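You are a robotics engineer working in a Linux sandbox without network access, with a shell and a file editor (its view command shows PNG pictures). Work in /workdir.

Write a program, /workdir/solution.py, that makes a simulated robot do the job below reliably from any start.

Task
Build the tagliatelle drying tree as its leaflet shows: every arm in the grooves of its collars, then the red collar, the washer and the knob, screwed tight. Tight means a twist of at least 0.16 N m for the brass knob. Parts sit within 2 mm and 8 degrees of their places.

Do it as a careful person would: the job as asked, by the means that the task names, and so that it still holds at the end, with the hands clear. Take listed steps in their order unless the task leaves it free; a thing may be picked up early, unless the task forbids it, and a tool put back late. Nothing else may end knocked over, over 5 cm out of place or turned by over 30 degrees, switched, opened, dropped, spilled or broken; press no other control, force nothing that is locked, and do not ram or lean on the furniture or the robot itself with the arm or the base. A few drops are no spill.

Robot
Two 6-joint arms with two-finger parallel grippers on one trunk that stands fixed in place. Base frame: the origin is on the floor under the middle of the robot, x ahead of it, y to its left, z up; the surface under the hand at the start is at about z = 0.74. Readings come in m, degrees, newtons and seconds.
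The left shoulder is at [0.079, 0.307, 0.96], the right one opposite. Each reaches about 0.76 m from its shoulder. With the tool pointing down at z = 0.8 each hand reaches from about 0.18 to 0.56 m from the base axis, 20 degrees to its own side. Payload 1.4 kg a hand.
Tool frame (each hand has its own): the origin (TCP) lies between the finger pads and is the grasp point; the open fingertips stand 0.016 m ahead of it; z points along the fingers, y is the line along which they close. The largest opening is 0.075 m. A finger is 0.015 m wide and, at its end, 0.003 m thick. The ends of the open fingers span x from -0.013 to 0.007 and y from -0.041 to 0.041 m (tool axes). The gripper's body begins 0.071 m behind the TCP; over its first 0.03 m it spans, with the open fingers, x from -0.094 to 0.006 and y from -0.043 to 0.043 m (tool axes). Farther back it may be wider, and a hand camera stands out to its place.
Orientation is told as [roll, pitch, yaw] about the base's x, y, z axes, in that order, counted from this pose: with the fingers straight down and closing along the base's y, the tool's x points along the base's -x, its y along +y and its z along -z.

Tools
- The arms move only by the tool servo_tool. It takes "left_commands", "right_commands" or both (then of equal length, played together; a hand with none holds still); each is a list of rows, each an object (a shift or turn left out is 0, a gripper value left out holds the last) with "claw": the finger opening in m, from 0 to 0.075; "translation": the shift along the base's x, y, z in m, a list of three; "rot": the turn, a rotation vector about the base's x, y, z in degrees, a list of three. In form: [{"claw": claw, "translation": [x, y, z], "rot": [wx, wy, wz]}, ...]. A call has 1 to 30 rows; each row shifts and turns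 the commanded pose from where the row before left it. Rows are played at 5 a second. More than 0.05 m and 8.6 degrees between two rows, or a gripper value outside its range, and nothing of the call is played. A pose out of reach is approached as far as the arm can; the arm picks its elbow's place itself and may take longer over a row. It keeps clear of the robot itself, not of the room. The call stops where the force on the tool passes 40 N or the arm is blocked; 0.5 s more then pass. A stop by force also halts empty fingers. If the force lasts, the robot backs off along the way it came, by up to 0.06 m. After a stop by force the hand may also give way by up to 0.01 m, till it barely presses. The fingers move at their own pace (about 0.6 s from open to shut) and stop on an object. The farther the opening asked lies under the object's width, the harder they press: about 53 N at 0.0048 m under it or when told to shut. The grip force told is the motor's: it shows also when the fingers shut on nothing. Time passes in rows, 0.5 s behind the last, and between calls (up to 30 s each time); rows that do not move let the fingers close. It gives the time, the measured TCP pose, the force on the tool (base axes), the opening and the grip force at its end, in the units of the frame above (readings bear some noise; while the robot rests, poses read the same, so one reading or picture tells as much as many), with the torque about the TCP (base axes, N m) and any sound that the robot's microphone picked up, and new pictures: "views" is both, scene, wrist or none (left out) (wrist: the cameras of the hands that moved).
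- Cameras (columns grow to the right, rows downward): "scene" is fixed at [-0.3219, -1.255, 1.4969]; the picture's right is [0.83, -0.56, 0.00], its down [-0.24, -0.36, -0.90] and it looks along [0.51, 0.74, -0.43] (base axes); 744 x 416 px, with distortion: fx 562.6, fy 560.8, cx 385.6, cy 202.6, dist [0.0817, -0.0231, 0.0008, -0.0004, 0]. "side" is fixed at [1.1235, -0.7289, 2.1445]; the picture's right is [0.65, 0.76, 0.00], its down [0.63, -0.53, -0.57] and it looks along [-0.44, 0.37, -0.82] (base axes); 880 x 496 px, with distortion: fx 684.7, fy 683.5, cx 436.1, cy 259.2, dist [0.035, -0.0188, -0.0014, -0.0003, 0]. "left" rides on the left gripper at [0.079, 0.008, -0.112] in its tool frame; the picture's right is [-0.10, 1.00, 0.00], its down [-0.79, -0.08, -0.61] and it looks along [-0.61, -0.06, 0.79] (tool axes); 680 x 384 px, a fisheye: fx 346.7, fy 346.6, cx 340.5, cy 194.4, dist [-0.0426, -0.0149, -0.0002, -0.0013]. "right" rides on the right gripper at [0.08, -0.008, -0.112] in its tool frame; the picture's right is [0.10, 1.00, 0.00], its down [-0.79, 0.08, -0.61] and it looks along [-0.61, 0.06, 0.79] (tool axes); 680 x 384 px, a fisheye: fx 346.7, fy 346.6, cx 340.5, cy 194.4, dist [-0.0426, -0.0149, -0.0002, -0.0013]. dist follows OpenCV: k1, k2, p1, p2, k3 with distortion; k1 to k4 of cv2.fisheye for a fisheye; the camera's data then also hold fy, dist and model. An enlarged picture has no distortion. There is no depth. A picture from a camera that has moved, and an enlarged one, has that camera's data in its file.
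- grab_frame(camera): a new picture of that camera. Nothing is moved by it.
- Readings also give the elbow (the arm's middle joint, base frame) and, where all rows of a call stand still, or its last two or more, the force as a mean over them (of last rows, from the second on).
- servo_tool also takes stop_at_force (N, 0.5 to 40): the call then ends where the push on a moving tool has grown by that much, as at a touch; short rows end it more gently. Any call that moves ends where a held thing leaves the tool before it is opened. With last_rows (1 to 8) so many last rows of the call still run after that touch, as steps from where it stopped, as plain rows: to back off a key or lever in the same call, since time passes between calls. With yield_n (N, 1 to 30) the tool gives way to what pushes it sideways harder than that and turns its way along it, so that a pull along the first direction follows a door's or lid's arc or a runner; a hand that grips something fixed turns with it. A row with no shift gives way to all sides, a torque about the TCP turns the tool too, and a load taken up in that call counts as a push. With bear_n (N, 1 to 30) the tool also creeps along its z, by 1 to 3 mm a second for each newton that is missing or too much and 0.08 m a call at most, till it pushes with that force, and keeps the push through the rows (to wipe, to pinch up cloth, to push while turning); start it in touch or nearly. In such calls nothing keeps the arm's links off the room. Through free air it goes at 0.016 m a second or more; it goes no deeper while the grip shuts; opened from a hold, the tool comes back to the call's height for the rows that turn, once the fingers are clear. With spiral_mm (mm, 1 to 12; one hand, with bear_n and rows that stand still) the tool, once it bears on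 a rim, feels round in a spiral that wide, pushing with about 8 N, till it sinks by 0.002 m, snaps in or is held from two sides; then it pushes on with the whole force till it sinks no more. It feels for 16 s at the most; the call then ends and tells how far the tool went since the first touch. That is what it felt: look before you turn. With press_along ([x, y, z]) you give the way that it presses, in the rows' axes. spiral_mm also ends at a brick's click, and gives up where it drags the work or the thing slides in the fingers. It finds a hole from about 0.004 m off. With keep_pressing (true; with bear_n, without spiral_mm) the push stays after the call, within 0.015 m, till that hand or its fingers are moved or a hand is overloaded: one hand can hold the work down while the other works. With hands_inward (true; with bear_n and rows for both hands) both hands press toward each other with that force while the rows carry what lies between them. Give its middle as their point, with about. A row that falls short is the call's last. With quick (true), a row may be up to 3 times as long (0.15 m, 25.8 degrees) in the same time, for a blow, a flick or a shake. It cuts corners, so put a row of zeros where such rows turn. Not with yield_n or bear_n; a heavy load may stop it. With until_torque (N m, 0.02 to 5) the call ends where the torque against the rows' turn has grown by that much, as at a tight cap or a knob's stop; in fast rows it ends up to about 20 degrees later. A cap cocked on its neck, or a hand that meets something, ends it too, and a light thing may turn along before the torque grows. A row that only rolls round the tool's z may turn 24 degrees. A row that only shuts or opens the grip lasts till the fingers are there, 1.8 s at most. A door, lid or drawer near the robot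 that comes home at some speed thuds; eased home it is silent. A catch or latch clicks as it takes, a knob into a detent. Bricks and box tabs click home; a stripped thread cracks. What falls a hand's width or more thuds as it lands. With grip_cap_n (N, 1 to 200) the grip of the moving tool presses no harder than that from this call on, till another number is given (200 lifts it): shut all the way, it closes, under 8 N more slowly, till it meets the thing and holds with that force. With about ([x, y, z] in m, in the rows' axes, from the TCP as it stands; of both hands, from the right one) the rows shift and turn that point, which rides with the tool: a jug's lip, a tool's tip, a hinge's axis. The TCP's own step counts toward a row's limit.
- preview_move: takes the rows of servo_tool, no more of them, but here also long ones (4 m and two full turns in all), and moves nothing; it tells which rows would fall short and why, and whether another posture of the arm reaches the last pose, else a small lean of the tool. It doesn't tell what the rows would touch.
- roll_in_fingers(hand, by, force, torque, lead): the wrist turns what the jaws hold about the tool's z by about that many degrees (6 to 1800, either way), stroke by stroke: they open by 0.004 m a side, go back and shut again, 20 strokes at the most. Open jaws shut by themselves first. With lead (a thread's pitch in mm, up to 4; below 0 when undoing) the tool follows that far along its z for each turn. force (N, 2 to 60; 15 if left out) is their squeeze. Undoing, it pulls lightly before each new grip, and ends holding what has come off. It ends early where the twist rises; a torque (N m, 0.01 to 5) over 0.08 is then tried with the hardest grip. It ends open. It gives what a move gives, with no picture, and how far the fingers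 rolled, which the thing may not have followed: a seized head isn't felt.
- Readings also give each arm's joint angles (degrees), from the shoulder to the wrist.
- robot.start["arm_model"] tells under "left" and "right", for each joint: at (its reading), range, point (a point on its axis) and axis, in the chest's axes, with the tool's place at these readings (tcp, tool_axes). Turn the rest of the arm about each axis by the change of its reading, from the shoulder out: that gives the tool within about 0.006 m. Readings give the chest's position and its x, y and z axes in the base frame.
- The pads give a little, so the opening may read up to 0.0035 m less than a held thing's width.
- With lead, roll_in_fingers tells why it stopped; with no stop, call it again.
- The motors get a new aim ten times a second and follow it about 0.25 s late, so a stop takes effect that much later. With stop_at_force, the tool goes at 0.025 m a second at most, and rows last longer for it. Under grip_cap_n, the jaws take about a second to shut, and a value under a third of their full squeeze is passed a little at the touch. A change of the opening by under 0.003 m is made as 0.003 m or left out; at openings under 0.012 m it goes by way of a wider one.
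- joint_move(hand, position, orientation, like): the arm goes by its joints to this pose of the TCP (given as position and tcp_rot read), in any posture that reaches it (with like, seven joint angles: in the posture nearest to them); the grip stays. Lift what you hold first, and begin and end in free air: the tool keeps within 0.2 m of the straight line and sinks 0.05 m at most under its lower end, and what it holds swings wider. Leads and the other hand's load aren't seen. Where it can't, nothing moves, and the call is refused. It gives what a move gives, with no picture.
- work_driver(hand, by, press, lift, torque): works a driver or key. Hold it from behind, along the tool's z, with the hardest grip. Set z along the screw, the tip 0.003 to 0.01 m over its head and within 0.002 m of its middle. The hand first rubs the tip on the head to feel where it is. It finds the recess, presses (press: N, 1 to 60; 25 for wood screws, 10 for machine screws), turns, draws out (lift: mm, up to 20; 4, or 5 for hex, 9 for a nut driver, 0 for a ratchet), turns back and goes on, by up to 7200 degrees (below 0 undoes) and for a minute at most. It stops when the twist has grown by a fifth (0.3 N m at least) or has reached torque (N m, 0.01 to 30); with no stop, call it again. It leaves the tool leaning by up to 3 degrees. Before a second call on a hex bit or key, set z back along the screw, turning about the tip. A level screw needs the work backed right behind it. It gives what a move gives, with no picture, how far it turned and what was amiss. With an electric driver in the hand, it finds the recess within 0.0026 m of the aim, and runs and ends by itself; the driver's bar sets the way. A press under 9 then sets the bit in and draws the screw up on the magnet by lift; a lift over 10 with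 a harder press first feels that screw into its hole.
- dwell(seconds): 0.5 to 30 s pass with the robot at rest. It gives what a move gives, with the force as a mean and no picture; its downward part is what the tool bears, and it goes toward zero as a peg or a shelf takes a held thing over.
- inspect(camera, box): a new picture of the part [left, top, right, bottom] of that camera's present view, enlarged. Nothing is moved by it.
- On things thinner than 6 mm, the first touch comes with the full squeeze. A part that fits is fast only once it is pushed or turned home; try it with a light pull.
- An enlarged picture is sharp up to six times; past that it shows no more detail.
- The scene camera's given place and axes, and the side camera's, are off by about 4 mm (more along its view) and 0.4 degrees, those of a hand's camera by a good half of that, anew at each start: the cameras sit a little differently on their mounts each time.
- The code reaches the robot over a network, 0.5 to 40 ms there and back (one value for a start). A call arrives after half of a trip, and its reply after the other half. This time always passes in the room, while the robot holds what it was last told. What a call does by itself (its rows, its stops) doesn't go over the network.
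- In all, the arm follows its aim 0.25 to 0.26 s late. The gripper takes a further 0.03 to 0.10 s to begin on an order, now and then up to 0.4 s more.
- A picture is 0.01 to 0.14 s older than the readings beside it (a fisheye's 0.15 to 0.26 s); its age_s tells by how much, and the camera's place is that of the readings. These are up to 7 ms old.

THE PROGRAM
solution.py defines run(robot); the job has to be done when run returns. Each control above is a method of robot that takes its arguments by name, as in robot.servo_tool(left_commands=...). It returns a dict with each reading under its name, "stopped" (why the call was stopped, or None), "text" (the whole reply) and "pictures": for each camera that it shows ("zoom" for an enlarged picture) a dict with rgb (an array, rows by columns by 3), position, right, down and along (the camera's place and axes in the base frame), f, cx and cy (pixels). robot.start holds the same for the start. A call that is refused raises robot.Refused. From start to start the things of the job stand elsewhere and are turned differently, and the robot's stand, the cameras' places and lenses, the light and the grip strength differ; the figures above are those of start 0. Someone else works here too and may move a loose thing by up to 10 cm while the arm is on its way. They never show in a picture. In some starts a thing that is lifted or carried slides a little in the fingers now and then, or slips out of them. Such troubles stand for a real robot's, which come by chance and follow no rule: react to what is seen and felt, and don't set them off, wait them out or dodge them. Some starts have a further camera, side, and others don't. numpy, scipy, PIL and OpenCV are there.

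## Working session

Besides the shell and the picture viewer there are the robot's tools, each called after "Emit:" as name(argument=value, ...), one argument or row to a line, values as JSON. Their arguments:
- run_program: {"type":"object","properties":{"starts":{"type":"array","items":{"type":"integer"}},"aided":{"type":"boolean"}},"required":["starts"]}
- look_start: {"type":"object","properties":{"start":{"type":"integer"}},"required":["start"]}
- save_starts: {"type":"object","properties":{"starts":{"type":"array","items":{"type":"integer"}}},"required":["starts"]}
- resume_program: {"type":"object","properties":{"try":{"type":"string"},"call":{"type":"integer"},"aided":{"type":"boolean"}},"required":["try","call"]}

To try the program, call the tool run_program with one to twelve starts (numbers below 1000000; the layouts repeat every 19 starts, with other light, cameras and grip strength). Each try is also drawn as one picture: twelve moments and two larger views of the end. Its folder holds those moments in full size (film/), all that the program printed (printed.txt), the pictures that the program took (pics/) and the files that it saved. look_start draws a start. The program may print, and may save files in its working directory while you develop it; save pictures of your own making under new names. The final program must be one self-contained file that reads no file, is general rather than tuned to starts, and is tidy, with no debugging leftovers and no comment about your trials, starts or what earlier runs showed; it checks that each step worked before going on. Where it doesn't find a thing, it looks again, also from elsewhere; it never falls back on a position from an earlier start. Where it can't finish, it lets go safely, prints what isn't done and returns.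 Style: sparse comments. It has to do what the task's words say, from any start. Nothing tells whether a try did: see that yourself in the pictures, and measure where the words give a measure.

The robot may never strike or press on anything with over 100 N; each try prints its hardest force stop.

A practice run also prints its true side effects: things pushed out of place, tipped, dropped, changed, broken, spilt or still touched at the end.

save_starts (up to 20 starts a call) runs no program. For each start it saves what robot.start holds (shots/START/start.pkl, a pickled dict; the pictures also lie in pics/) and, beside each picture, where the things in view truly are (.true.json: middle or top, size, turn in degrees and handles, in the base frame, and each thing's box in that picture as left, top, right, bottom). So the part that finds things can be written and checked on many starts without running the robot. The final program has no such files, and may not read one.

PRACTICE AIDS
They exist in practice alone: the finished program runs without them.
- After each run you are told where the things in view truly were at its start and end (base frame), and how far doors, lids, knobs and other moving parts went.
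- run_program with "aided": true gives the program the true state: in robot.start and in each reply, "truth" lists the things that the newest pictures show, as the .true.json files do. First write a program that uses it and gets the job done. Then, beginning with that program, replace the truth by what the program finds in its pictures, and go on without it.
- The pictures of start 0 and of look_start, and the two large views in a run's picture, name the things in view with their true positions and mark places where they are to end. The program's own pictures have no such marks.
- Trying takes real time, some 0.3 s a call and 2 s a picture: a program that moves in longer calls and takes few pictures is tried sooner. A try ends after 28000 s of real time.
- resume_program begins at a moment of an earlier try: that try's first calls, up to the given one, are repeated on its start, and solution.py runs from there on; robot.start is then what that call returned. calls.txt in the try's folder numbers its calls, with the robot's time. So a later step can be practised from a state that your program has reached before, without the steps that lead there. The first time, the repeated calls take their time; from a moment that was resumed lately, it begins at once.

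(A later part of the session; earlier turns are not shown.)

```bash
cd /workdir && cat src/30_arm.py
```

```text
# ---------------------------------------------------------------- arms

JOINTS = [0, 1, 3, 4, 5, 6]
STILL = {"translation": [0, 0, 0]}
DEAD_BAND = np.array([0.3, 0.9, 0.75, 0.75, 0.6, 0.5]) * DEG
BACKLASH = np.array([0.11, 0.04, 0.02, 0.02, 0.11, 0.08]) * DEG
# The elbow stays short of straight and of folded.
LOWEST, HIGHEST = np.radians([[-140, -26, 24, -180, 0, -180], [140, 180, 166, 180, 180, 180]])
SPARE_LOW, SPARE_HIGH = np.radians([[2, 4, 10, 2, 2, 2], [2, 2, 4, 2, 2, 2]])
# What the readings miss: base shift, base tilt, joint offsets, sag per N m, gripper shift and turn.
ERROR_MEAN = np.r_[np.zeros(5), np.zeros(6), np.array([0, 0.03, 0, 0.35, 0.6, 0]) * DEG, np.zeros(6)]
ERROR_SPREAD = np.r_[[15 * MM] * 3, [1 * DEG] * 2, np.array([0.5, 0.7, 0.5, 3, 3, 3]) * DEG,
                     np.array([0.01, 0.03, 0.06, 0.12, 0.25, 0.01]) * DEG, [0.8 * MM] * 3, [0.2 * DEG] * 3]


class Chain:
    """An arm's kinematics, as read by the motors and as calibrated."""

    def __init__(self, model, chest):
        self.home = np.radians(model["at"])[JOINTS]
        low, high = np.radians(model["range"])[JOINTS].T
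        self.low, self.high = np.maximum(low + 2 * DEG, LOWEST), np.minimum(high - 2 * DEG, HIGHEST)
        self.points = np.array(model["point"])[JOINTS] + chest
        self.axes = unit(np.array(model["axis"])[JOINTS])
        self.tool = pose(np.add(model["tcp"], chest), turn(turn_of(np.transpose(model["tool_axes"]))))
        self.error = ERROR_MEAN.copy()

    def links(self, q):
        R, t, axes, points = np.eye(3), np.zeros(3), [], []
        for axis, point, step in zip(self.axes, self.points, turn(self.axes * (q - self.home)[:, None])):
            axes.append(R @ axis)
            points.append(R @ point + t)
            R = R @ step
            t = points[-1] - R @ point
        return pose(t, R) @ self.tool, np.array(axes), np.array(points)

    def nominal(self, q):
        return self.links(q)[0]

    def jacobian(self, q):
        T, axes, points = self.links(q)
        return np.vstack([np.cross(axes, T[:3, 3] - points).T, axes.T])

    def weight_torques(self, q):
        T, axes, p = self.links(q)
        masses = np.array([0, 1.2, 1.0, 0.45, 0.4, 0.6])
        centres = np.vstack([(p[:4] + p[1:5]) / 2, p[5], apply(T, [-0.044, 0, -0.08])])
        moment = np.cumsum((masses[:, None] * centres)[::-1], 0)[::-1] - np.cumsum(masses[::-1])[::-1, None] * p
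        return (axes * np.cross(moment, -9.81 * UP)).sum(1)

    def true(self, q, error=None):
        e = self.error if error is None else error
        T = shifted(self.nominal(q + e[5:11] + e[11:17] * self.weight_torques(q)), -self.points[0])
        return pose(self.points[0] + e[:3], turn([e[3], e[4], 0])) @ T @ pose(e[17:20], turn(e[20:23]))

    def cramped(self, T, spare=0.0):
        """Whether the camera would come too near the arm's mount."""
        camera = apply(T, [0.08, 0, -0.112]) - self.points[0]
        return length(camera[:2]) < 0.143 + spare - max(camera[2], 0)

    def solve(self, T, q=None):
        """Joint angles that truly give T, or None."""
        if self.cramped(T):
            return None
        if q is None:
            q = np.array([bearing(T[:3, 3] - self.points[0]) * self.axes[0, 2], 0.6, 1.6, 0.3, 1.57, 0])
        scale = np.array([1, 1, 1, 0.2, 0.2, 0.2])
        for _ in range(25):
            miss = gap(T, self.true(q)) * scale
            if length(miss) < 0.02 * MM:
                return q
            J = self.jacobian(q) * scale[:, None]
            step = np.linalg.solve(J.T @ J + 2e-5 * np.eye(6), J.T @ miss)
            q = np.clip(q + step * min(1, 0.4 / np.abs(step).max()), self.low, self.high)
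        return None


class Hand:
    """One arm with its gripper and camera. Its commands make up for the joints' friction."""

    def __init__(self, robot, side):
        self.robot, self.side = robot, side
        self.chain = Chain(robot.start["arm_model"][side], np.array(robot.start["chest position"]))
        self.shoulder = self.chain.points[0]
        self.read(robot.start)
        self.lens = robot.start["pictures"][side]
        axes = np.transpose([self.lens[name] for name in ("right", "down", "along")])
        self.mount = inverse(self.reading) @ pose(self.lens["position"], turn(turn_of(axes)))
        self.aim, self.goal = self.reading, self.q
        self.way = np.zeros(6)
        self.bias, self.band = np.zeros(6), DEAD_BAND.copy()
        self.adrift = False
        self.load = None

    def read(self, reply):
        value = lambda name: np.array(reply[f"{self.side}_{name}"], float)
        axes = Rotation.from_euler("xyz", value("tcp_rot"), degrees=True).as_matrix() @ tool_axes(0, 0)
        self.reading = pose(value("position"), axes)
        self.opening, self.force = float(value("opening")), value("force")
        q = np.radians(value("joint angles"))[JOINTS]
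        weight = np.array([8, 8, 8, 0.8, 0.8, 0.8])
        J = self.chain.jacobian(q) * weight[:, None]
        self.q = q + np.linalg.solve(J.T @ J + np.eye(6), J.T @ (weight * gap(self.reading, self.chain.nominal(q))))

    @property
    def joints(self):
        return self.q - BACKLASH * self.way

    @property
    def tool(self):
        return self.chain.true(self.joints)

    def radial(self, place):
        return bearing(place - self.shoulder)

    def reaches(self, T):
        chain = self.chain
        q = None if chain.cramped(T, 8 * MM) else chain.solve(T)
        return q is not None and all(q > chain.low + SPARE_LOW) and all(q < chain.high - SPARE_HIGH)

    def play(self, rows, **options):
        for k in range(0, len(rows), 30):
            reply = self.robot.servo_tool(**{self.side + "_commands": rows[k:k + 30]}, **options)
            self.read(reply)
            if reply["stopped"] or "out of reach" in reply["text"]:
                self.aim, self.goal, self.bias = self.reading, self.q, np.zeros(6)
                self.adrift = True
                raise Setback(f"the {self.side} hand fell short: {reply['stopped'] or 'out of reach'}")
        return reply

    def rows_to(self, aim):
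        step, self.aim = gap(aim, self.aim), aim
        count = int(max(length(step[:3]) / 0.048, length(step[3:]) / (8.3 * DEG))) + 1
        return [{"translation": (step[:3] / count).tolist(), "rot": np.degrees(step[3:] / count).tolist()}
                for _ in range(count)]

    def follow(self, path, rest=0, claw=None, free=True, **options):
        """Plays joint targets, one a row. A joint with next to no way to go is left inside its dead band."""
        path = np.array(path)
        anchor, rows = self.joints, []
        driven = np.abs(path - anchor).max(0) > 0.1 * DEG
        for q in path:
            away = driven & (np.abs(q - anchor) > 0.1 * DEG)
            self.way, anchor = np.where(away, np.sign(q - anchor), self.way), np.where(away, q, anchor)
            self.goal = np.where(driven, q + BACKLASH * self.way, self.q)
            rows += self.rows_to(self.chain.nominal(self.goal + self.bias + self.band * self.way * driven))
        if claw is not None:
            rows[0]["claw"] = float(claw)
        reply = self.play(rows + [STILL] * rest, **options)
        if free and rest:
            short = np.clip(self.goal - self.q, -DEAD_BAND, DEAD_BAND) * driven
            self.bias += 0.15 * short
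            self.band = np.clip(self.band + 0.15 * short * self.way, 0.5 * DEAD_BAND, 2 * DEAD_BAND)
        return reply

    def path(self, poses):
        path, q = [], self.joints
        for T in poses:
            q = self.chain.solve(T, q)
            if q is None:
                raise Setback(f"the {self.side} hand cannot reach {T[:3, 3].round(3)}")
            path.append(q)
        return path

    def move(self, *targets, speed=0.18, **options):
        """Goes in straight lines through the targets, easing out of the first row and into the last."""
        poses, T = [], self.tool
        for target in targets:
            step = gap(target, T)
            count = int(max(length(step[:3]), 0.3 * length(step[3:])) / (0.2 * speed)) + 1
            poses += [nudged(T, step * k / count) for k in range(1, count + 1)]
            T = target
        path = self.path(poses)
        if length(step[:3]) / count > 0.008:
            path.insert(-1, 0.75 * path[-1] + 0.25 * (path[-2] if len(path) > 1 else self.joints))
        return self.follow(path, **options)

    def clearance(self, T, obstacles, opening, q=None, load=None):
        """The distance of gripper, camera, forearm and load from obstacle points and the table."""
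        local = apply(inverse(T), obstacles)
        near = local[length(local) < 0.25]
        stalk = apply(T, np.linspace(self.mount[:3, 3], [0, 0, -0.125], 5))
        balls = [(stalk[0], 16 * MM)] + [(p, 9 * MM) for p in stalk[1:]]
        if q is not None:
            joints = self.chain.links(q)[2]
            balls += [(p, 45 * MM) for p in [*joints[4:], *np.linspace(joints[3], joints[2], 6)[:4]]]
        room = [min(length(obstacles - p).min(), p[2] - TABLE) - radius for p, radius in balls]
        if len(near):
            room.append(gripper_shape(round(opening, 3)).distance(near))
            if load:
                room.append(load[0].shape.distance(apply(inverse(load[1]), near)))
        if load:
            room.append(apply(T @ load[1], load[0].cloud)[:, 2].min() - TABLE)
        return min(room)

    def standpoint(self, place, heading, lean, obstacles):
        """The pose nearest to a place, back along the heading, that is in reach and has room."""
        poses = (pose(place - flat(heading) * back, tool_axes(heading, lean)) for back in np.arange(0, 0.2, 0.01))
        return next((T for T in poses if self.reaches(T) and self.clearance(T, obstacles, 0.075) > 15 * MM), None)

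    def route(self, target, obstacles, opening):
        """Joint targets from here to a pose, by way of backed-off poses where something is in between."""
        ends = [self.joints, self.path([target])[0]]
        room = lambda q: self.clearance(self.chain.true(q), obstacles, opening, q, self.load)
        need = min(25 * MM, 0.8 * min(map(room, ends)) - 0.5 * MM)
        backed = [[], []]
        for nodes, q in zip(backed, ends):
            T = self.chain.true(q)
            for back, up, out in [(0, 0, 0), (0, 0.04, 0), (0.04, 0.05, 0), (0, 0.12, 0), (0.08, 0.12, 0.04),
                                  (0.14, 0.03, 0), (0.12, 0.05, 0.12), (0.15, 0.2, 0.1), (0.24, 0.05, 0.08)]:
                shift = UP * up - flat(self.radial(T[:3, 3])) * back + [0, np.sign(self.shoulder[1]) * out, 0]
                nodes.append(self.chain.solve(shifted(T, shift), q))
        ways = [[ends[0], a, b, ends[1]] for a, b in product(*backed) if a is not None and b is not None]
        span = lambda a, b: length((b - a) * [0.5, 0.5, 0.35, 0.25, 0.25, 0.15])
        rooms = {}

        def leg(a, b):
            key = a.tobytes() + b.tobytes()
            if key not in rooms:
                rooms[key] = min(room(q) - need - min(0.3 * span(q, ends[0]), 0.3 * span(q, ends[1]), 25 * MM - need)
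                                 for q in np.linspace(a, b, int(span(a, b) / 0.015) + 2))
            return rooms[key]

        ways.sort(key=lambda way: sum(map(span, way, way[1:])))
        best = next((way for way in ways if all(leg(a, b) >= 0 for a, b in zip(way, way[1:]))), None)
        best = best or max(ways, key=lambda way: min(map(leg, way, way[1:])))
        return [q for a, b in zip(best, best[1:]) if span(a, b) > 0.1 * MM
                for q in np.linspace(a, b, int(span(a, b) / 0.04) + 3)[1:]]

    def travel(self, target, obstacles, claw=None):
        path = self.route(target, obstacles, max(self.opening, claw or 0)) or [self.joints]
        path.insert(-1, 0.75 * path[-1] + 0.25 * path[-2 if len(path) > 1 else 0])
        return self.follow(path, rest=2, claw=claw)

    def settle(self, target, shift=0.6 * MM, angle=0.6 * DEG, tries=5):
        goal = self.path([target])
        for _ in range(tries):
            miss = gap(target, self.tool)
            if length(miss[:3] * [1, 1, 0.5]) < shift and length(miss[3:]) < angle:
                return True
            self.follow(goal, rest=2)
        return False

    def offset(self, point, place):
        """The joint steps of shoulder and wrist that would bring a point of the tool to a place."""
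        now, T = apply(self.tool, point), self.tool
        J = (lever(now - T[:3, 3]) @ self.chain.jacobian(self.joints))[:3]
        step = np.zeros(6)
        step[[1, 3, 4]] = np.linalg.solve(J[:, [1, 3, 4]], place - now)
        return step

    def nudge(self, step, moving):
        """Small joint steps. Joints stick, so each is shaken into place with a fading swing."""
        goal, rows = self.q + step * moving, []
        for swing in (2.8, -2.4, 2.1, -1.85, 1.6, -1.4, 1.2, -1.0, 0):
            rows += self.rows_to(self.chain.nominal(goal + self.bias + swing * DEAD_BAND * moving)) + [STILL]
        self.way = self.way * ~moving
        self.play(rows)
        self.bias += 0.4 * np.clip(goal - self.q, -2 * DEG, 2 * DEG) * moving

    def regain_aim(self):
        """After a stop the commanded pose is only roughly known; a shaken arm comes to rest on it."""
        if self.adrift:
            self.nudge(np.zeros(6), np.ones(6, bool))
            self.aim, self.bias, self.adrift = self.reading, np.zeros(6), False

    def lower_shoulder(self, angle):
        self.follow([self.joints + [0, angle * k / 6, 0, 0, 0, 0] for k in range(1, 7)], rest=2, free=False)

    def relax(self):
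        self.follow([self.joints], rest=1, free=False)

    def fingers(self, opening, force=None):
        cap = {} if force is None else {"grip_cap_n": force}
        return self.play([{"claw": float(opening)}], **cap)

    def look(self, points=None):
        """An enlarged picture around the points, or a wide one of what lies ahead of the fingers."""
        camera, box = self.tool @ self.mount, [140, 0, 540, 60]
        if points is not None:
            p = apply(inverse(camera), points)
            angle = np.arctan2(length(p[:, :2]), p[:, 2])
            radius = self.lens["f"] * angle * np.polyval([*self.lens["dist"][::-1], 1], angle ** 2)
            at = unit(p[:, :2]) * radius[:, None] + [self.lens["cx"], self.lens["cy"]]
            low = np.clip(at.min(0), [60, 0], [540, 300])
            box = np.r_[low, np.clip(at.max(0), low + 60, [620, 384])].astype(int).tolist()
        picture = self.robot.inspect(camera=self.side, box=box)["pictures"]["zoom"]
        view = View(picture["rgb"], picture["f"], [picture["cx"], picture["cy"]], camera)
        view.joints = self.joints
        view.opening = self.opening  # dev
        view.blockers = [(gripper_shape(self.opening), self.tool)]
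        return view
```

```bash
cd /workdir && cat src/40_find.py src/45_spot.py src/50_tree.py
```

```text
# ---------------------------------------------------------------- finding

def ramp(x, low, high):
    return np.clip((x - low) / (high - low), 0, 1).astype(np.float32)


def ring(radius, z, start=0.0, end=2 * np.pi, count=12):
    return np.c_[circle(radius, start, end, count), np.full(count, z)]


def table_grid(step):
    x, y = np.meshgrid(np.arange(0.2, 0.85, step), np.arange(-0.7, 0.7, step), indexing="ij")
    return np.dstack([x, y, np.full_like(x, TABLE)])


def coverage(view, image, grid, offsets):
    """For each grid point, the picture's mean value at the offsets from it."""
    total = np.zeros(grid.shape[:2], np.float32)
    for offset in offsets:
        at = view.pixels(grid + offset)
        total += view.sample(image, at) * view.inside(at)
    return total / len(offsets)


def spot_foot(view):
    """The best place for a white disc that carries a wooden post, and its score."""
    light, red, yellow = view.colours()
    white = ramp(light, 0.0, 0.25) * ramp(np.hypot(red, yellow), 0.25, 0.12)
    wood = ramp(red, 0.03, 0.12) * ramp(yellow, 0.12, 0.25)
    grid = table_grid(5 * MM)
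    top = np.vstack([ring(r * MM, 26 * MM) for r in (45, 60, 75)])
    post = np.outer(np.linspace(25, 110, 8), UP * MM)
    score = (coverage(view, white, grid, top) * coverage(view, wood, grid, post)
             * (1 - coverage(view, white, grid, ring(105 * MM, 0, np.pi / 2, 1.5 * np.pi))))
    best = np.unravel_index(score.argmax(), score.shape)
    return grid[best], score[best]


def jitter(view, place, shift=0.3, angle=0.06):
    """Covariance of a seen pose that comes from the unsteadiness of the camera's own pose."""
    L = lever(place - view.eye)
    return L @ spread(shift, angle, angle) @ L.T


def softened(info, cov):
    return info @ np.linalg.inv(np.eye(6) + cov @ info)


class Calibration:
    """Estimates an arm's errors together with the foot's place from sightings of the foot."""

    def __init__(self, hand, place):
        self.hand, self.sightings = hand, []
        self.middle = hand.chain.solve(pose(hand.shoulder * [0, 0.5, 0] + [0.42, 0, 0.88], tool_axes(0, 25 * DEG)))
        self.prior = np.r_[ERROR_MEAN, place[:2]]
        self.state = self.prior.copy()
        self.weight = np.diag(np.r_[ERROR_SPREAD, 0.1, 0.1] ** -2.0)
        self.cov = np.linalg.inv(self.weight)

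    @property
    def foot(self):
        return pose([*self.state[-2:], TABLE])

    def expected(self, view, state):
        camera = self.hand.chain.true(view.joints, state) @ self.hand.mount
        return view.camera @ inverse(camera) @ pose([*state[-2:], TABLE])

    def slopes(self, function):
        T = function(self.state)
        return T, np.transpose([gap(function(self.state + 1e-5 * e), T) / 1e-5 for e in np.eye(len(self.state))])

    def predict(self, view):
        T, J = self.slopes(lambda state: self.expected(view, state))
        cov = 2 * J @ self.cov @ J.T + jitter(view, T[:3, 3], 1.5, 0.25)
        cov[5], cov[:, 5], cov[5, 5] = 0, 0, 1e-8
        return T, cov

    def add(self, view, seen):
        far = length(seen.T[:3, 3] - view.eye) * 400 / view.focal
        ray = np.r_[unit(seen.T[:3, 3] - view.eye), 0, 0, 0]
        noise = jitter(view, seen.T[:3, 3]) + spread(0.2, 0.08, 1000) + np.outer(ray, ray) * (0.015 * far ** 2) ** 2
        self.sightings.append((view, seen.T, softened(seen.info, noise)))
        self.solve()
        while self.misfit().max() > 40 and len(self.sightings) > 2:
            del self.sightings[self.misfit().argmax()]
            self.solve()

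    def solve(self):
        chain = self.hand.chain
        terms = [(lambda state, view=view: self.expected(view, state), T, info) for view, T, info in self.sightings]
        terms.append((lambda state: chain.true(self.middle, state), chain.nominal(self.middle),
                      np.diag([(5 * MM) ** -2] * 3 + [0] * 3)))
        for _ in range(3):
            H, g = self.weight.copy(), self.weight @ (self.prior - self.state)
            for function, T, info in terms:
                guess, J = self.slopes(function)
                H += J.T @ info @ J
                g += J.T @ info @ gap(T, guess)
            self.cov = np.linalg.inv(H)
            self.state += self.cov @ g
        chain.error = self.state[:-2].copy()

    def misfit(self):
        misses = [(gap(T, self.expected(view, self.state)), info) for view, T, info in self.sightings]
        return np.array([miss @ info @ miss for miss, info in misses])


def find_foot(view):
    """The foot in a picture whose camera may be some degrees off, or None."""
    place, score = spot_foot(view)
    if score < 0.3:
        return None
    ray = np.r_[place + UP * 0.03 - view.eye, 0, 0, 0]
    seen = fit_widely(view, PLAIN_FOOT, pose(place), spread(5, 3.5, 0.01) + np.outer(ray, ray) * 0.07 ** 2)
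    return seen if seen.support > 0.5 else None
class Thing:
    def __init__(self, kind, T, merit):
        self.kind, self.T, self.merit = kind, T, merit

    @property
    def place(self):
        return self.T[:3, 3]

    def covers(self, place, margin=0.0):
        local = apply(inverse(self.T), [*place[:2], self.place[2] + self.kind.height / 2])
        return all(np.abs(local[:2]) < np.array([self.kind.long, self.kind.width]) / 2 + margin)


class Layout:
    """A wide picture laid flat on the table, in which the loose things are looked for."""

    def __init__(self, view, others):
        self.view, self.others, self.step = view, others, 2.5 * MM
        colours = np.dstack(view.colours())
        table = colours[(colours[..., 1] < -0.06) & (colours[..., 0] > -1)]
        self.tints = colours - (np.median(table, 0) if len(table) > 3000 else np.float32([-0.4, -0.16, 0.14]))
        self.grid = table_grid(self.step) + UP * 15 * MM
        coarse = self.grid[::4, ::4]
        known = view.clear(coarse.reshape(-1, 3), others).reshape(coarse.shape[:2]).astype(np.uint8)
        self.known = cv2.resize(cv2.erode(known, np.ones((2, 2))), self.grid.shape[1::-1]) > 0

    def match(self, kind):
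        tint = self.view.sample(self.tints, self.view.pixels(self.grid))
        return ramp(np.min([length(tint - np.clip(tint, *np.transpose(box))) for box in kind.tints], 0), 0.06, 0)

    def patches(self, kind):
        """How well a patch of the kind's colour and outline stands out at each place, and at which turn."""
        match, round_part = self.match(kind), kind.long == kind.width
        within, outside = np.where(self.known, match, np.float32(0.45)), match * self.known
        span = int((np.hypot(kind.long, kind.width) / 2 + 0.02) / self.step)
        cells = np.moveaxis(np.mgrid[-span:span + 1, -span:span + 1], 0, -1) * self.step
        corner = kind.width / 2 if round_part else 6 * MM
        yaws, scores = np.arange(0, 1 if round_part else 180, 4) * DEG, []
        mean = lambda image, mask: cv2.filter2D(image, -1, (mask / mask.sum()).astype(np.float32), borderType=cv2.BORDER_CONSTANT)
        for yaw in yaws:
            beyond = np.abs(cells @ turn(UP * yaw)[:2, :2]) - [kind.long / 2 - corner, kind.width / 2 - corner]
            depth = length(np.maximum(beyond, 0)) - corner
            rim = (depth > 7 * MM) & (depth < 15 * MM)
            scores.append(mean(within, depth < -2 * MM) * (1 - mean(outside, rim)))
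        return np.max(scores, 0) * self.known, yaws[np.argmax(scores, 0)]

    def rings(self, kind):
        """The same for a flat ring that may be as white as the tray; it is told by its edges."""
        step = self.step / 2
        light = self.view.sample(self.tints[..., 0], self.view.pixels(table_grid(step) + UP * 15 * MM))
        dx, dy = np.gradient(cv2.GaussianBlur(light, (0, 0), 0.7))
        span = int(kind.width / step)
        x, y = np.mgrid[-span:span + 1, -span:span + 1] * step
        band = np.exp(-0.5 * ((np.hypot(x, y) - kind.width / 2) / MM) ** 2)
        band = band / band.sum() / (x * x + y * y + 1e-12)
        steep = dx * dx + dy * dy + 0.02 ** 2
        score = sum(cv2.filter2D(image / steep, -1, (band * kernel).astype(np.float32))
                    for image, kernel in ((dx * dx - dy * dy, x * x - y * y), (2 * dx * dy, 2 * x * y)))
        score = cv2.dilate(score, np.ones((2, 2)))[::2, ::2] * cv2.blur(self.match(kind), (7, 7)) * self.known
        return 1.5 * score, np.zeros_like(score)

    def find(self, kind, floor):
        """The things of a kind that the picture shows. floor gives the height of what lies under a place."""
        view, found = self.view, []
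        score, yaws = self.rings(kind) if kind is WASHER else self.patches(kind)
        tops = np.argwhere((score >= cv2.dilate(score, np.ones((13, 13)))) & (score > 0.5))
        for cell in sorted(map(tuple, tops), key=lambda cell: -score[cell])[:2 * STEPS.count(kind) + 1]:
            place = self.grid[cell]
            if any(thing.covers(place, 8 * MM) for thing in found):
                continue
            ray = (place - view.eye) / (view.eye - place)[2]
            levels = floor(place) * (kind is not TRAY) + np.array({ARM: [0, 17], WASHER: [0, 9]}.get(kind, [0])) * MM
            guess = upright(place - UP * kind.height / 2, yaws[cell])
            guess = shifted(guess, ray * (guess[2, 3] - TABLE - levels.mean()))
            cov = spread(4, 5 if kind is KNOB else 0.7, 2.5, 1)
            cov[:3, :3] += np.outer(ray, ray) * (3 * MM + np.ptp(levels) / 2) ** 2
            seen = fit_widely(view, kind.shape, guess, cov, self.others, good=0.6, tries=3)
            if kind in (COLLAR, RED) and seen.support > 0.45:
                seen = fit_part(view, kind, seen.T, spread(1.5, 0.7, 3), self.others)
            if seen.support > 0.55:
                drop = min(seen.T[2, 3] - TABLE - levels, key=lambda drop: abs(drop + 2 * MM))
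                T = shifted(seen.T, ray * drop * (abs(drop) < 10 * MM))
                found.append(Thing(kind, T, seen.support * min(score[cell], 0.9)))
        return found
# ---------------------------------------------------------------- the tree

class Tree:
    """The foot and the parts seated on it; newest is the pose of one on the rod that is not yet checked."""

    def __init__(self, place):
        self.place, self.yaw, self.yaws, self.newest = place, None, [], None
        TREE.append(self)  # dev

    @property
    def level(self):
        return len(self.yaws)

    @property
    def tip(self):
        return self.place + UP * ROD_TIP

    @staticmethod
    def height(level):
        return FIRST_SEAT + sum(kind.rise for kind in STEPS[:level])

    @property
    def seat(self):
        return self.place + UP * self.height(self.level)

    def parts(self, foot=None):
        foot = pose(self.place) if foot is None else foot
        return [(kind, foot @ upright(UP * self.height(level), yaw))
                for level, (kind, yaw) in enumerate(zip(STEPS, self.yaws))]

    def wanted(self):
        """The turn at which the next part drops into its groove, leaning toward the leaflet's angle."""
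        if not self.yaws:
            return self.yaw
        groove = self.yaws[-1] + TWIST * (STEPS[self.level] is ARM)
        return groove + np.clip(wrap(self.yaw + TWIST * (self.level // 2) - groove), -1.2 * DEG, 1.2 * DEG)

    def shapes(self, foot=None):
        foot = pose(self.place) if foot is None else foot
        return [(PLAIN_FOOT, foot)] + [(kind.shape, T) for kind, T in self.parts(foot)]

    def cloud(self):
        clouds = [FOOT_CLOUD + self.place] + [apply(T, kind.cloud) for kind, T in self.parts()]
        if self.newest is not None:
            clouds.append(apply(self.newest, STEPS[self.level].cloud))
        return np.vstack(clouds)

    def accept(self):
        self.yaws.append(yaw_of(self.newest))
        self.newest = None

    def sight(self, view, others=(), shift=1.5, place=None):
        """Fits the trunk; the arms only count as things in the way."""
        foot = pose(self.place if place is None else place)
        trunk = Shape().join(PLAIN_FOOT, np.eye(4))
        for kind, T in self.parts(np.eye(4)):
            if kind is not ARM:
                trunk.join(kind.shape, T)
        arms = [(ARM.shape, T) for kind, T in self.parts(foot) if kind is ARM]
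        cov = jitter(view, foot[:3, 3], shift, 0.15) + spread(shift / 2, 0.02, 0.01, 0.2)
        cov[5], cov[:, 5], cov[5, 5] = 0, 0, 1e-8
        return fit(view, trunk, foot, cov, [*arms, *others])

    def follow_turn(self, view, foot):
        """Takes up a turn of the whole tree, told by its arms."""
        crown = Shape()
        for kind, T in self.parts(np.eye(4)):
            crown.join(kind.shape, T)
        cov = spread(1, 0.2, 1.5)
        still = fit(view, crown, foot, cov)
        seen = fit_any_yaw(view, crown, foot, cov, step=1.5 * DEG)
        angle = wrap(yaw_of((seen if seen.support > still.support + 0.05 else still).T))
        say(f'turn {still.support:.2f} {seen.support:.2f} {angle / DEG:.1f}')  # dev
        if abs(angle) > 1.5 * DEG:
            self.yaw, self.yaws = self.yaw + angle, [yaw + angle for yaw in self.yaws]
```

```bash
cd /workdir && cat src/60_job.py src/62_pick.py
```

```text
# ---------------------------------------------------------------- the job

# Where a hand looks the table over from: place (y to its own side), heading and lean.
LOOKOUTS = [((0.36, 0.35, 1.0), 0, 27), ((0.36, 0.36, 1.0), 0, 3), ((0.42, 0.46, 0.97), 10, 25),
            ((0.36, 0.22, 1.03), -25, 30), ((0.34, 0.2, 1.02), -25, 3), ((0.5, 0.3, 1.05), -30, 40)]


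def around(place, radius, low, high):
    return place + np.vstack([ring(radius, low), ring(radius, high)])


def grip_pose(kind, place, heading, lean, back=0.0, up=0.0):
    return pose(apply(upright(place, heading), kind.grip + [-back, 0, up]), tool_axes(heading, lean))


def tipping(T):
    """The tilt of a part as a motion about its origin; a slight one is taken for none."""
    axes = turn(np.cross(UP, T[:3, 2]) * (tilt_of(T) > 5 * DEG))
    return pose(T[:3, 3], axes) @ pose(-T[:3, 3])


class Job:
    def __init__(self, robot):
        self.hands = self.left, self.right = Hand(robot, "left"), Hand(robot, "right")
        self.tree = None
        self.things = []
        self.failed = []
        self.taken = None
        self.unsure = False

    def other(self, hand):
        return self.left if hand is self.right else self.right

    def obstacles(self, without=None):
        return np.vstack([self.tree.cloud()] + [apply(t.T, t.kind.cloud) for t in self.things if t is not without])

    def floor(self, place):
        """The height over the table of what lies under a place."""
        if length((place - self.tree.place)[:2]) < FOOT_RADIUS:
            return 26 * MM
        return 5 * MM * any(thing.kind is TRAY and thing.covers(place, -4 * MM) for thing in self.things)

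    def go_to_lookout(self, hand, lookout):
        place, heading, lean = lookout
        side = np.sign(hand.shoulder[1])
        target = hand.standpoint(np.multiply(place, [1, side, 1]), side * heading * DEG, lean * DEG, self.obstacles())
        if target is not None and length(gap(target, hand.tool)) > 0.04:
            hand.travel(target, self.obstacles(), None if hand.load else 0.075)

    def park(self, hand):
        self.go_to_lookout(hand, LOOKOUTS[0])
        hand.regain_aim()

    def survey(self, hand):
        """Renews what is known of the loose things in the hand's view. Returns those seen."""
        view, others = hand.look(), self.tree.shapes()
        layout, seen = Layout(view, others), []
        for kind in [TRAY, *dict.fromkeys(STEPS[self.tree.level:])]:
            found = [thing for thing in layout.find(kind, self.floor)
                     if min(length((thing.place - h.shoulder)[:2]) for h in self.hands) < 0.71]
            gone = lambda old: (view.clear(apply(old.T, kind.cloud[::7]), others).mean() > 0.8
                                or any(thing.covers(old.place) for thing in found))
            self.things = [old for old in self.things if old.kind is not kind or not gone(old)] + found
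            seen += found
        snap('survey', view, [(t.kind.shape, t.T) for t in seen])  # dev
        say('survey', ' '.join(f'{t.kind.name[0]}{t.merit:.2f}' for t in seen))  # dev
        return seen

    # ------------------------------------------------------------ getting ready

    def calibrate(self, hand):
        side = np.sign(hand.shoulder[1])
        fingers = []

        def look():
            view = hand.look()
            (shape, tool), view.blockers = view.blockers[0], []
            seen = fit(view, shape, tool, spread(3, 0.25, 0.25))
            if seen.support > 0.45:
                fingers.append(gap(inverse(seen.T) @ view.camera, mount))
                hand.mount = nudged(mount, np.median(fingers, 0))
            view.camera, view.blockers = tool @ hand.mount, [(shape, tool)]
            return view

        mount = hand.mount
        for heading, lean in ((30, 27), (10, 35), (50, 20), (30, 45)):
            hand.move(pose([0.3, side * 0.17, 1.0], tool_axes(-side * heading * DEG, lean * DEG)), rest=3, claw=0.075)
            view = look()
            seen = find_foot(view)
            if seen:
                break
        else:
            raise Setback("the foot of the tree was not found")
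        calibration = Calibration(hand, seen.T[:3, 3])
        calibration.add(view, seen)
        views = [view]
        for swing, back, height, lean in ((0, 150, 190, 20), (35, 110, 160, 35), (-35, 110, 160, 35), (0, 180, 110, 25),
                                          (-30, 70, 240, 35), (0, 50, 290, 40), (30, 70, 240, 35), (0, 80, 160, 50)):
            place = calibration.foot[:3, 3]
            heading = hand.radial(place) + swing * DEG
            target = hand.standpoint(place + (UP * height - flat(heading) * back) * MM, heading, lean * DEG, FOOT_CLOUD + place)
            if target is None:
                continue
            hand.travel(target, FOOT_CLOUD + place)
            view = look()
            seen = fit_widely(view, PLAIN_FOOT, *calibration.predict(view))
            seen = seen if seen.support > 0.55 else find_foot(view)
            if seen:
                snap('cal', view, [(PLAIN_FOOT, seen.T)])  # dev
                calibration.add(view, seen)
                views.append(view)
        if len(calibration.sightings) < 5:
            raise Setback(f"the {hand.side} arm could not be calibrated on the foot")
        say('calibrated', hand.side, calibration.foot[:2, 3] * 1e3, calibration.misfit(), '\n   fingers', np.std(fingers, 0)[:3] * 1e3, np.median(fingers, 0)[:3] * 1e3, 'wrist', np.degrees(hand.chain.error[8:11]), 'tool', hand.chain.error[17:20] * 1e3)  # dev
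        for view in views:
            view.move_to(hand.chain.true(view.joints), hand.mount)
        return calibration.foot[:3, 3], views

    def better_place(self, views):
        """A free place for the foot at which both hands reach the rod's tip with room to turn."""
        grid, here = table_grid(5 * MM), self.tree.place
        free = length(grid - here) < FOOT_RADIUS + 8 * MM
        for view in views:
            _, red, _ = view.colours()
            at = view.pixels(grid)
            free |= (view.sample(red, at) < -0.09) & view.inside(at)
        free = cv2.medianBlur(free.astype(np.uint8), 5)
        room = cv2.distanceTransform(free, cv2.DIST_L2, 5) * 5 * MM
        cell = lambda points: tuple(np.moveaxis(np.rint((points - grid[0, 0]) / (5 * MM)).astype(int)[..., :2], -1, 0))
        passable = np.all([room[cell(here + (grid - here) * t)] > FOOT_RADIUS + 6 * MM * t for t in (0.3, 0.6, 1)], 0)
        beyond = sum(np.maximum(length((grid - hand.shoulder)[..., :2]) - reach, 0)
                     for hand, reach in ((self.right, 0.525), (self.left, 0.57)))
        cost = length(grid - here) + 5 * beyond + 2 * np.maximum(0.115 - room, 0)
        cost[~passable] = np.inf
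        cost[cell(here)] = 5 * beyond[cell(here)] - 0.06
        cv2.imwrite('dbg/room.png', np.dstack([free * 255, passable * 255, room * 1500]).clip(0, 255).astype(np.uint8))  # dev
        return grid[np.unravel_index(cost.argmin(), cost.shape)]

    def slide_foot(self, goal):
        hand, tree = self.right, self.tree
        radial = hand.radial(tree.place)
        heading = radial + np.clip(wrap(bearing(tree.place - goal) - radial), -20 * DEG, 20 * DEG)
        offset = UP * 50 * MM - flat(heading) * 6 * MM
        grip = pose(tree.place + offset, tool_axes(heading, 56 * DEG))
        hand.travel(backed_off(grip, 50 * MM, 25 * MM), self.obstacles(), 0.075)
        self.find_tree(hand)
        grip = pose(tree.place + offset, grip[:3, :3])
        hand.move(backed_off(grip, 0, 8 * MM), grip, speed=0.05, rest=2)
        hand.fingers(0, 200)
        end, aim, way = shifted(grip, goal - tree.place), grip, unit(goal - tree.place)
        for _ in range(10):
            miss = (end - hand.tool)[:3, 3] * [1, 1, 0]
            if miss @ way < 8 * MM or hand.opening < 0.02:
                break
            poses = [shifted(aim, miss * min(1, 0.035 / length(miss)) * share) for share in np.linspace(0, 1, 7)[1:]]
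            hand.follow(hand.path(poses), rest=1, free=False)
            aim = poses[-1]
            say('drag', mmdeg(gap(hand.tool, end)), hand.force, hand.opening)  # dev
        hand.relax()
        tree.place = tree.place + (hand.tool - grip)[:3, 3] * [1, 1, 0]
        hand.fingers(0.075)
        hand.move(backed_off(hand.tool, 0, 10 * MM), backed_off(hand.tool, 70 * MM, 50 * MM), speed=0.08, rest=2)
        self.find_tree(hand, 6)

    def find_tree(self, hand, shift=2):
        view = hand.look()
        seen = self.tree.sight(view, shift=shift)
        snap('tree', view, [(PLAIN_FOOT, seen.T)])  # dev
        say(f'tree {seen.support:.2f}', (seen.T[:3, 3] - self.tree.place) * 1e3, truth('foot'))  # dev
        if seen.support < 0.5:
            raise Setback("the tree is not where it was")
        self.tree.place = np.r_[seen.T[:2, 3], TABLE]

    def check_tree(self, hand):
        """Makes sure of the tree's place and turn, from afar; it may have been moved."""
        tree = self.tree
        for swing in (0, -25, 25):
            heading = hand.radial(tree.place) + swing * DEG
            target = hand.standpoint(tree.place + UP * 0.27 - flat(heading) * 0.22, heading, 25 * DEG, tree.cloud())
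            if target is None:
                continue
            hand.travel(target, self.obstacles())
            view = hand.look()
            seen = max((tree.sight(view, shift=3), tree.sight(view, shift=6, place=spot_foot(view)[0])), key=lambda f: f.support)
            snap('checktree', view, [(PLAIN_FOOT, seen.T)])  # dev
            say(f'check tree {seen.support:.2f}', (seen.T[:3, 3] - tree.place) * 1e3, truth('foot'))  # dev
            if seen.support > 0.55:
                break
        else:
            raise Setback("the tree was not found again")
        moved = length((seen.T[:3, 3] - tree.place)[:2]) > 5 * MM
        if moved:
            tree.place = np.r_[seen.T[:2, 3], TABLE]
        if tree.level:
            tree.follow_turn(view, seen.T)
        elif moved:
            tree.yaw = None
        return moved

    def find_groove(self, hand):
        tree, yaws = self.tree, []
        self.park(self.other(hand))
        for swing in (-25, 25, 0, -45, 45):
            heading = hand.radial(tree.place) + swing * DEG
            target = hand.standpoint(tree.seat + UP * 70 * MM - flat(heading) * 45 * MM, heading, 40 * DEG, tree.cloud())
            if target is None:
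                continue
            hand.travel(target, self.obstacles())
            view = hand.look(around(tree.seat, 32 * MM, -25 * MM, 12 * MM))
            seen = fit_any_yaw(view, FOOT, tree.sight(view).T, jitter(view, tree.place, 0.5, 0.05) + spread(0.1, 0.02, 3))
            snap('groove', view, [(FOOT, seen.T)])  # dev
            say(f'groove {seen.support:.2f}', wrap(yaw_of(seen.T)) / DEG, truth('foot'))  # dev
            yaw = yaw_of(seen.T)
            close = [wrap(other - yaw) for other in yaws if abs(wrap(other - yaw)) < 2 * DEG]
            if close:
                tree.yaw = yaw + np.mean(close + [0])
                return
            yaws.append(yaw)
        raise Setback("the groove of the foot could not be made out")

    def ready_right_hand(self):
        self.tree = None
        self.left.move(pose([0.3, 0.4, 0.99], tool_axes(0, 10 * DEG)))
        place, views = self.calibrate(self.right)
        self.tree = Tree(place)
        self.park(self.right)
        self.survey(self.right)
        goal = self.better_place(views)
        say('foot to', goal, 'from', place)  # dev
        if length(goal - place) > 10 * MM:
            self.slide_foot(goal)

    def ready_left_hand(self):
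        self.park(self.right)
        place, _ = self.calibrate(self.left)
        say('left sees', (place - self.tree.place) * 1e3)  # dev
        if length(self.tree.place - place) > 40 * MM:
            raise Setback("the hands disagree on the tree's place")
        self.left.chain.error[:3] += self.tree.place - place
        self.park(self.left)
        if self.check_tree(self.right):
            raise Setback("the tree has been moved")

    # ------------------------------------------------------------ picking

    def best_thing(self, kind, things):
        def cost(thing):
            failures = sum(length(place - thing.place) < 20 * MM for place, _ in self.failed)
            return length(thing.place - self.tree.place) + 0.25 * failures + 4 * max(0.58 - thing.merit, 0)

        return min((thing for thing in things if thing.kind is kind), key=cost, default=None)

    def search(self, kind):
        """A loose part of the kind, from memory or from one lookout after another."""
        first = self.left if kind is ARM else self.right
        for hand, lookout in product((first, self.other(first)), LOOKOUTS):
            thing = self.best_thing(kind, self.things)
            if thing and thing.merit > 0.5:
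                return thing
            self.park(self.other(hand))
            self.go_to_lookout(hand, lookout)
            self.survey(hand)
        return self.best_thing(kind, self.things)

    def fetch(self, kind):
        """Finds a part of the kind and picks it up. Returns the hand that holds it."""
        for _ in range(6):
            old = self.search(kind)
            if old is None:
                break
            hand = self.left if old.place[1] > (-0.12 if kind is ARM else 0.1) else self.right
            self.park(self.other(hand))
            views = (hand.standpoint(old.place + UP * height, hand.radial(old.place), lean * DEG, self.obstacles())
                     for height, lean in ((0.16 if kind is ARM else 0.12, 20), (0.17, 10), (0.17, 35)))
            target = next((T for T in views if T is not None), None)
            if target is not None:
                hand.travel(target, self.obstacles(), 0.075)
            self.things.remove(old)
            thing = self.best_thing(kind, [t for t in self.survey(hand) if length(t.place - old.place) < 0.04])
            if thing:
                self.pick(hand, thing)
                return hand
        raise Setback(f"no {kind.name} was found")

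    def plan_grasp(self, hand, thing):
        """The tool pose and opening that leave most room and least turning on the rod."""
        tree, kind, place, obstacles = self.tree, thing.kind, thing.place, self.obstacles(thing)
        radial, ahead, tip = hand.radial(place), hand.radial(tree.place), tipping(thing.T)
        headings = radial + np.arange(-90, 91, 10) * DEG
        changes = [(0, 0, 22), (0, 0, 12), (5, 0, 12), (5, 4, 10), (0, 7, 10), (6, 7, 14)]
        if kind is ARM:
            along = radial + wrap(yaw_of(thing.T) - radial)
            headings, changes = [along, along - np.pi * np.sign(along - radial)], [(0, 0, 18), (0, 0, 10)]
        if kind is WASHER:
            changes = changes[:2]
        options = []
        for heading, lean, (rank, change) in product(headings, (42, 46, 50, 54, 58, 36, 30), enumerate(changes)):
            cost = abs(lean - 42) / 10 + rank / 2 + abs(heading - radial) / 2
            cost += sum(abs(wrap(heading - tried)) < 15 * DEG for at, tried in self.failed if length(at - place) < 20 * MM)
            if kind in (COLLAR, RED):
                across = wrap(heading - yaw_of(thing.T))
                cost += 4 * max(abs(wrap(tree.wanted() + across - ahead)) - 25 * DEG, 0)
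                cost += 3 * (tree.level < 4 and abs(across) < 22 * DEG)
            options.append((cost, heading, lean * DEG, *np.multiply(change, MM)))
        best = (np.inf, None, None)
        for cost, heading, lean, back, up, spare in sorted(options):
            if cost >= best[0]:
                break
            lowest = place[2] + kind.grip[2] - (15 * np.cos(lean) + 6 * np.sin(lean)) * MM
            up = max(up, TABLE + self.floor(place) - 1.5 * MM - lowest)
            tool = tip @ grip_pose(kind, place, heading, lean, back, up)
            on_top = grip_pose(kind, tree.tip + UP * 20 * MM, ahead, lean, back, up)
            if not all(map(hand.reaches, (tool, backed_off(tool), on_top))):
                continue
            q, opening = hand.chain.solve(tool), kind.width + spare
            room = min(hand.clearance(backed_off(tool, 0, rise), obstacles, opening, q) for rise in (0, 0.015, 0.03))
            cost += 600 * max(4 * MM - room, 0) + 1200 * max(1 * MM - room, 0)
            if cost < best[0]:
                best = (cost, tool, opening)
                note = (cost, (heading - radial) / DEG, lean / DEG, back * 1e3, up * 1e3, opening * 1e3, room * 1e3)  # dev
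        if best[1] is None:
            self.failed.append((place, radial))
            raise Setback(f"the {kind.name} at {place.round(3)} is out of reach")
        say('grasp', np.array(note))  # dev
        return best[1:]

    def look_closely(self, hand, thing):
        kind = thing.kind
        view = hand.look(apply(thing.T, kind.cloud * 1.5))
        seen = fit_part(view, kind, thing.T, spread(3, 6 if kind is KNOB else 1, 3, 3))
        snap('close', view, [(kind.shape, seen.T)])  # dev
        say(f'close {seen.support:.2f}', mmdeg(gap(seen.T, thing.T)))  # dev
        if seen.support < 0.45:
            self.things.remove(thing)
            raise Setback(f"the {kind.name} is not where it was")
        return seen.T

    def pick(self, hand, thing):
        kind = thing.kind
        for _ in range(3):
            tool, opening = self.plan_grasp(hand, thing)
            hand.travel(backed_off(tool), self.obstacles(), opening)
            old, T = thing.T, self.look_closely(hand, thing)
            thing.T = pose(old[:3, 3], T[:3, :3])
            twist = wrap(yaw_of(T) - yaw_of(old)) * (kind not in (WASHER, KNOB))
            if abs(twist) < 10 * DEG and length(gap(tipping(thing.T), tipping(old))[3:]) < 5 * DEG:
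                break
        tool = upright(T[:3, 3], twist * (kind is ARM)) @ shifted(tool, -old[:3, 3])
        self.failed.append((thing.place, heading_of(tool)))
        hand.move(backed_off(tool, 0, 18 * MM), tool, speed=0.04, rest=2)
        hand.settle(tool, 1.5 * MM, 1.5 * DEG, 2)
        hand.fingers(0, kind.squeeze)
        say('gripped', hand.opening, mmdeg(gap(hand.tool, tool)))  # dev
        if abs(hand.opening - kind.width) > 4 * MM:
            hand.fingers(opening)
            raise Setback(f"the {kind.name} was not gripped")
        held = inverse(hand.tool) @ T
        held[1, 3] = 0
        hand.load, self.taken = (kind, held), (hand.tool, T)
        self.things.remove(thing)
        hand.move(backed_off(tool, 0, 25 * MM), speed=0.06, rest=2)
        self.feel_load(hand, self.look_at_load(hand))

    def look_at_load(self, hand, *points):
        kind, held = hand.load
        return hand.look(np.vstack([apply(hand.tool @ held, kind.cloud * 1.25), *points]))

    def feel_load(self, hand, view):
        """Measures how the held part sits in the fingers; it may have slid."""
        kind, held = hand.load
        tool = hand.tool
        T, frame = tool @ held, np.kron(np.eye(2), turn(UP * heading_of(tool)))
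        L = lever(T[:3, 3] - tool[:3, 3]) @ frame
        seen = Fit(T)
        for slide, side, pitch, good in ((1.5, 0.6, 2, 0.8), (4, 0.7, 7, 0.6), (8, 1.5, 15, 0)):
            sigma = np.r_[slide * MM, side * MM, slide * MM, np.array([2 * side, pitch, side if kind is ARM else 3]) * DEG]
            other = fit_widely(view, kind.shape, T, L @ np.diag(sigma ** 2) @ L.T, good=0.78, tries=int(slide))
            seen = other if other.support > seen.support + 0.015 else seen
            if seen.support > good:
                break
        say(f'load {seen.support:.2f}', mmdeg(frame.T @ gap(seen.T, T)), f'tilt {tilt_of(seen.T) / DEG:.1f} open {hand.opening:.4f}')  # dev
        if seen.support < 0.35 or abs(hand.opening - kind.width) > 4 * MM:
            snap('lost', view, [(kind.shape, seen.T)])  # dev
            raise Setback(f"the {kind.name} is not in the fingers as it should be")
        hand.load = (kind, inverse(tool) @ seen.T)
        return seen.T

    def put_back(self, hand):
        """Sets the held part down where it was taken from."""
        (kind, held), (first, home) = hand.load, self.taken
        for share in (1, 0.7, 0.4, 0):
            tool = nudged(first, gap(home @ inverse(held), first) * share)
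            tool = shifted(tool, UP * (MM + apply(home, kind.cloud)[:, 2].min() - apply(tool @ held, kind.cloud)[:, 2].min()))
            if hand.reaches(tool) and hand.clearance(tool, self.obstacles(), kind.width) > 0:
                break
        hand.travel(backed_off(tool, 10 * MM, 30 * MM), self.obstacles())
        hand.move(backed_off(tool, 0, 12 * MM), tool, speed=0.04, rest=2)
        self.things.append(Thing(kind, home, 0.6))
        self.let_go(hand, 0, 35 * MM)

    def let_go(self, hand, back=20 * MM, up=20 * MM):
        kind, hand.load = hand.load[0], None
        hand.relax()
        hand.fingers(kind.width + 0.02)
        self.withdraw(hand, back, up)

    def withdraw(self, hand, back, up):
        poses = (backed_off(hand.tool, back + more, up * share) for share in (1, 0.5, 0) for more in (0, 0.015))
        target = next(filter(hand.reaches, poses), None)
        if target is not None:
            hand.move(target, speed=0.08, rest=2)
```

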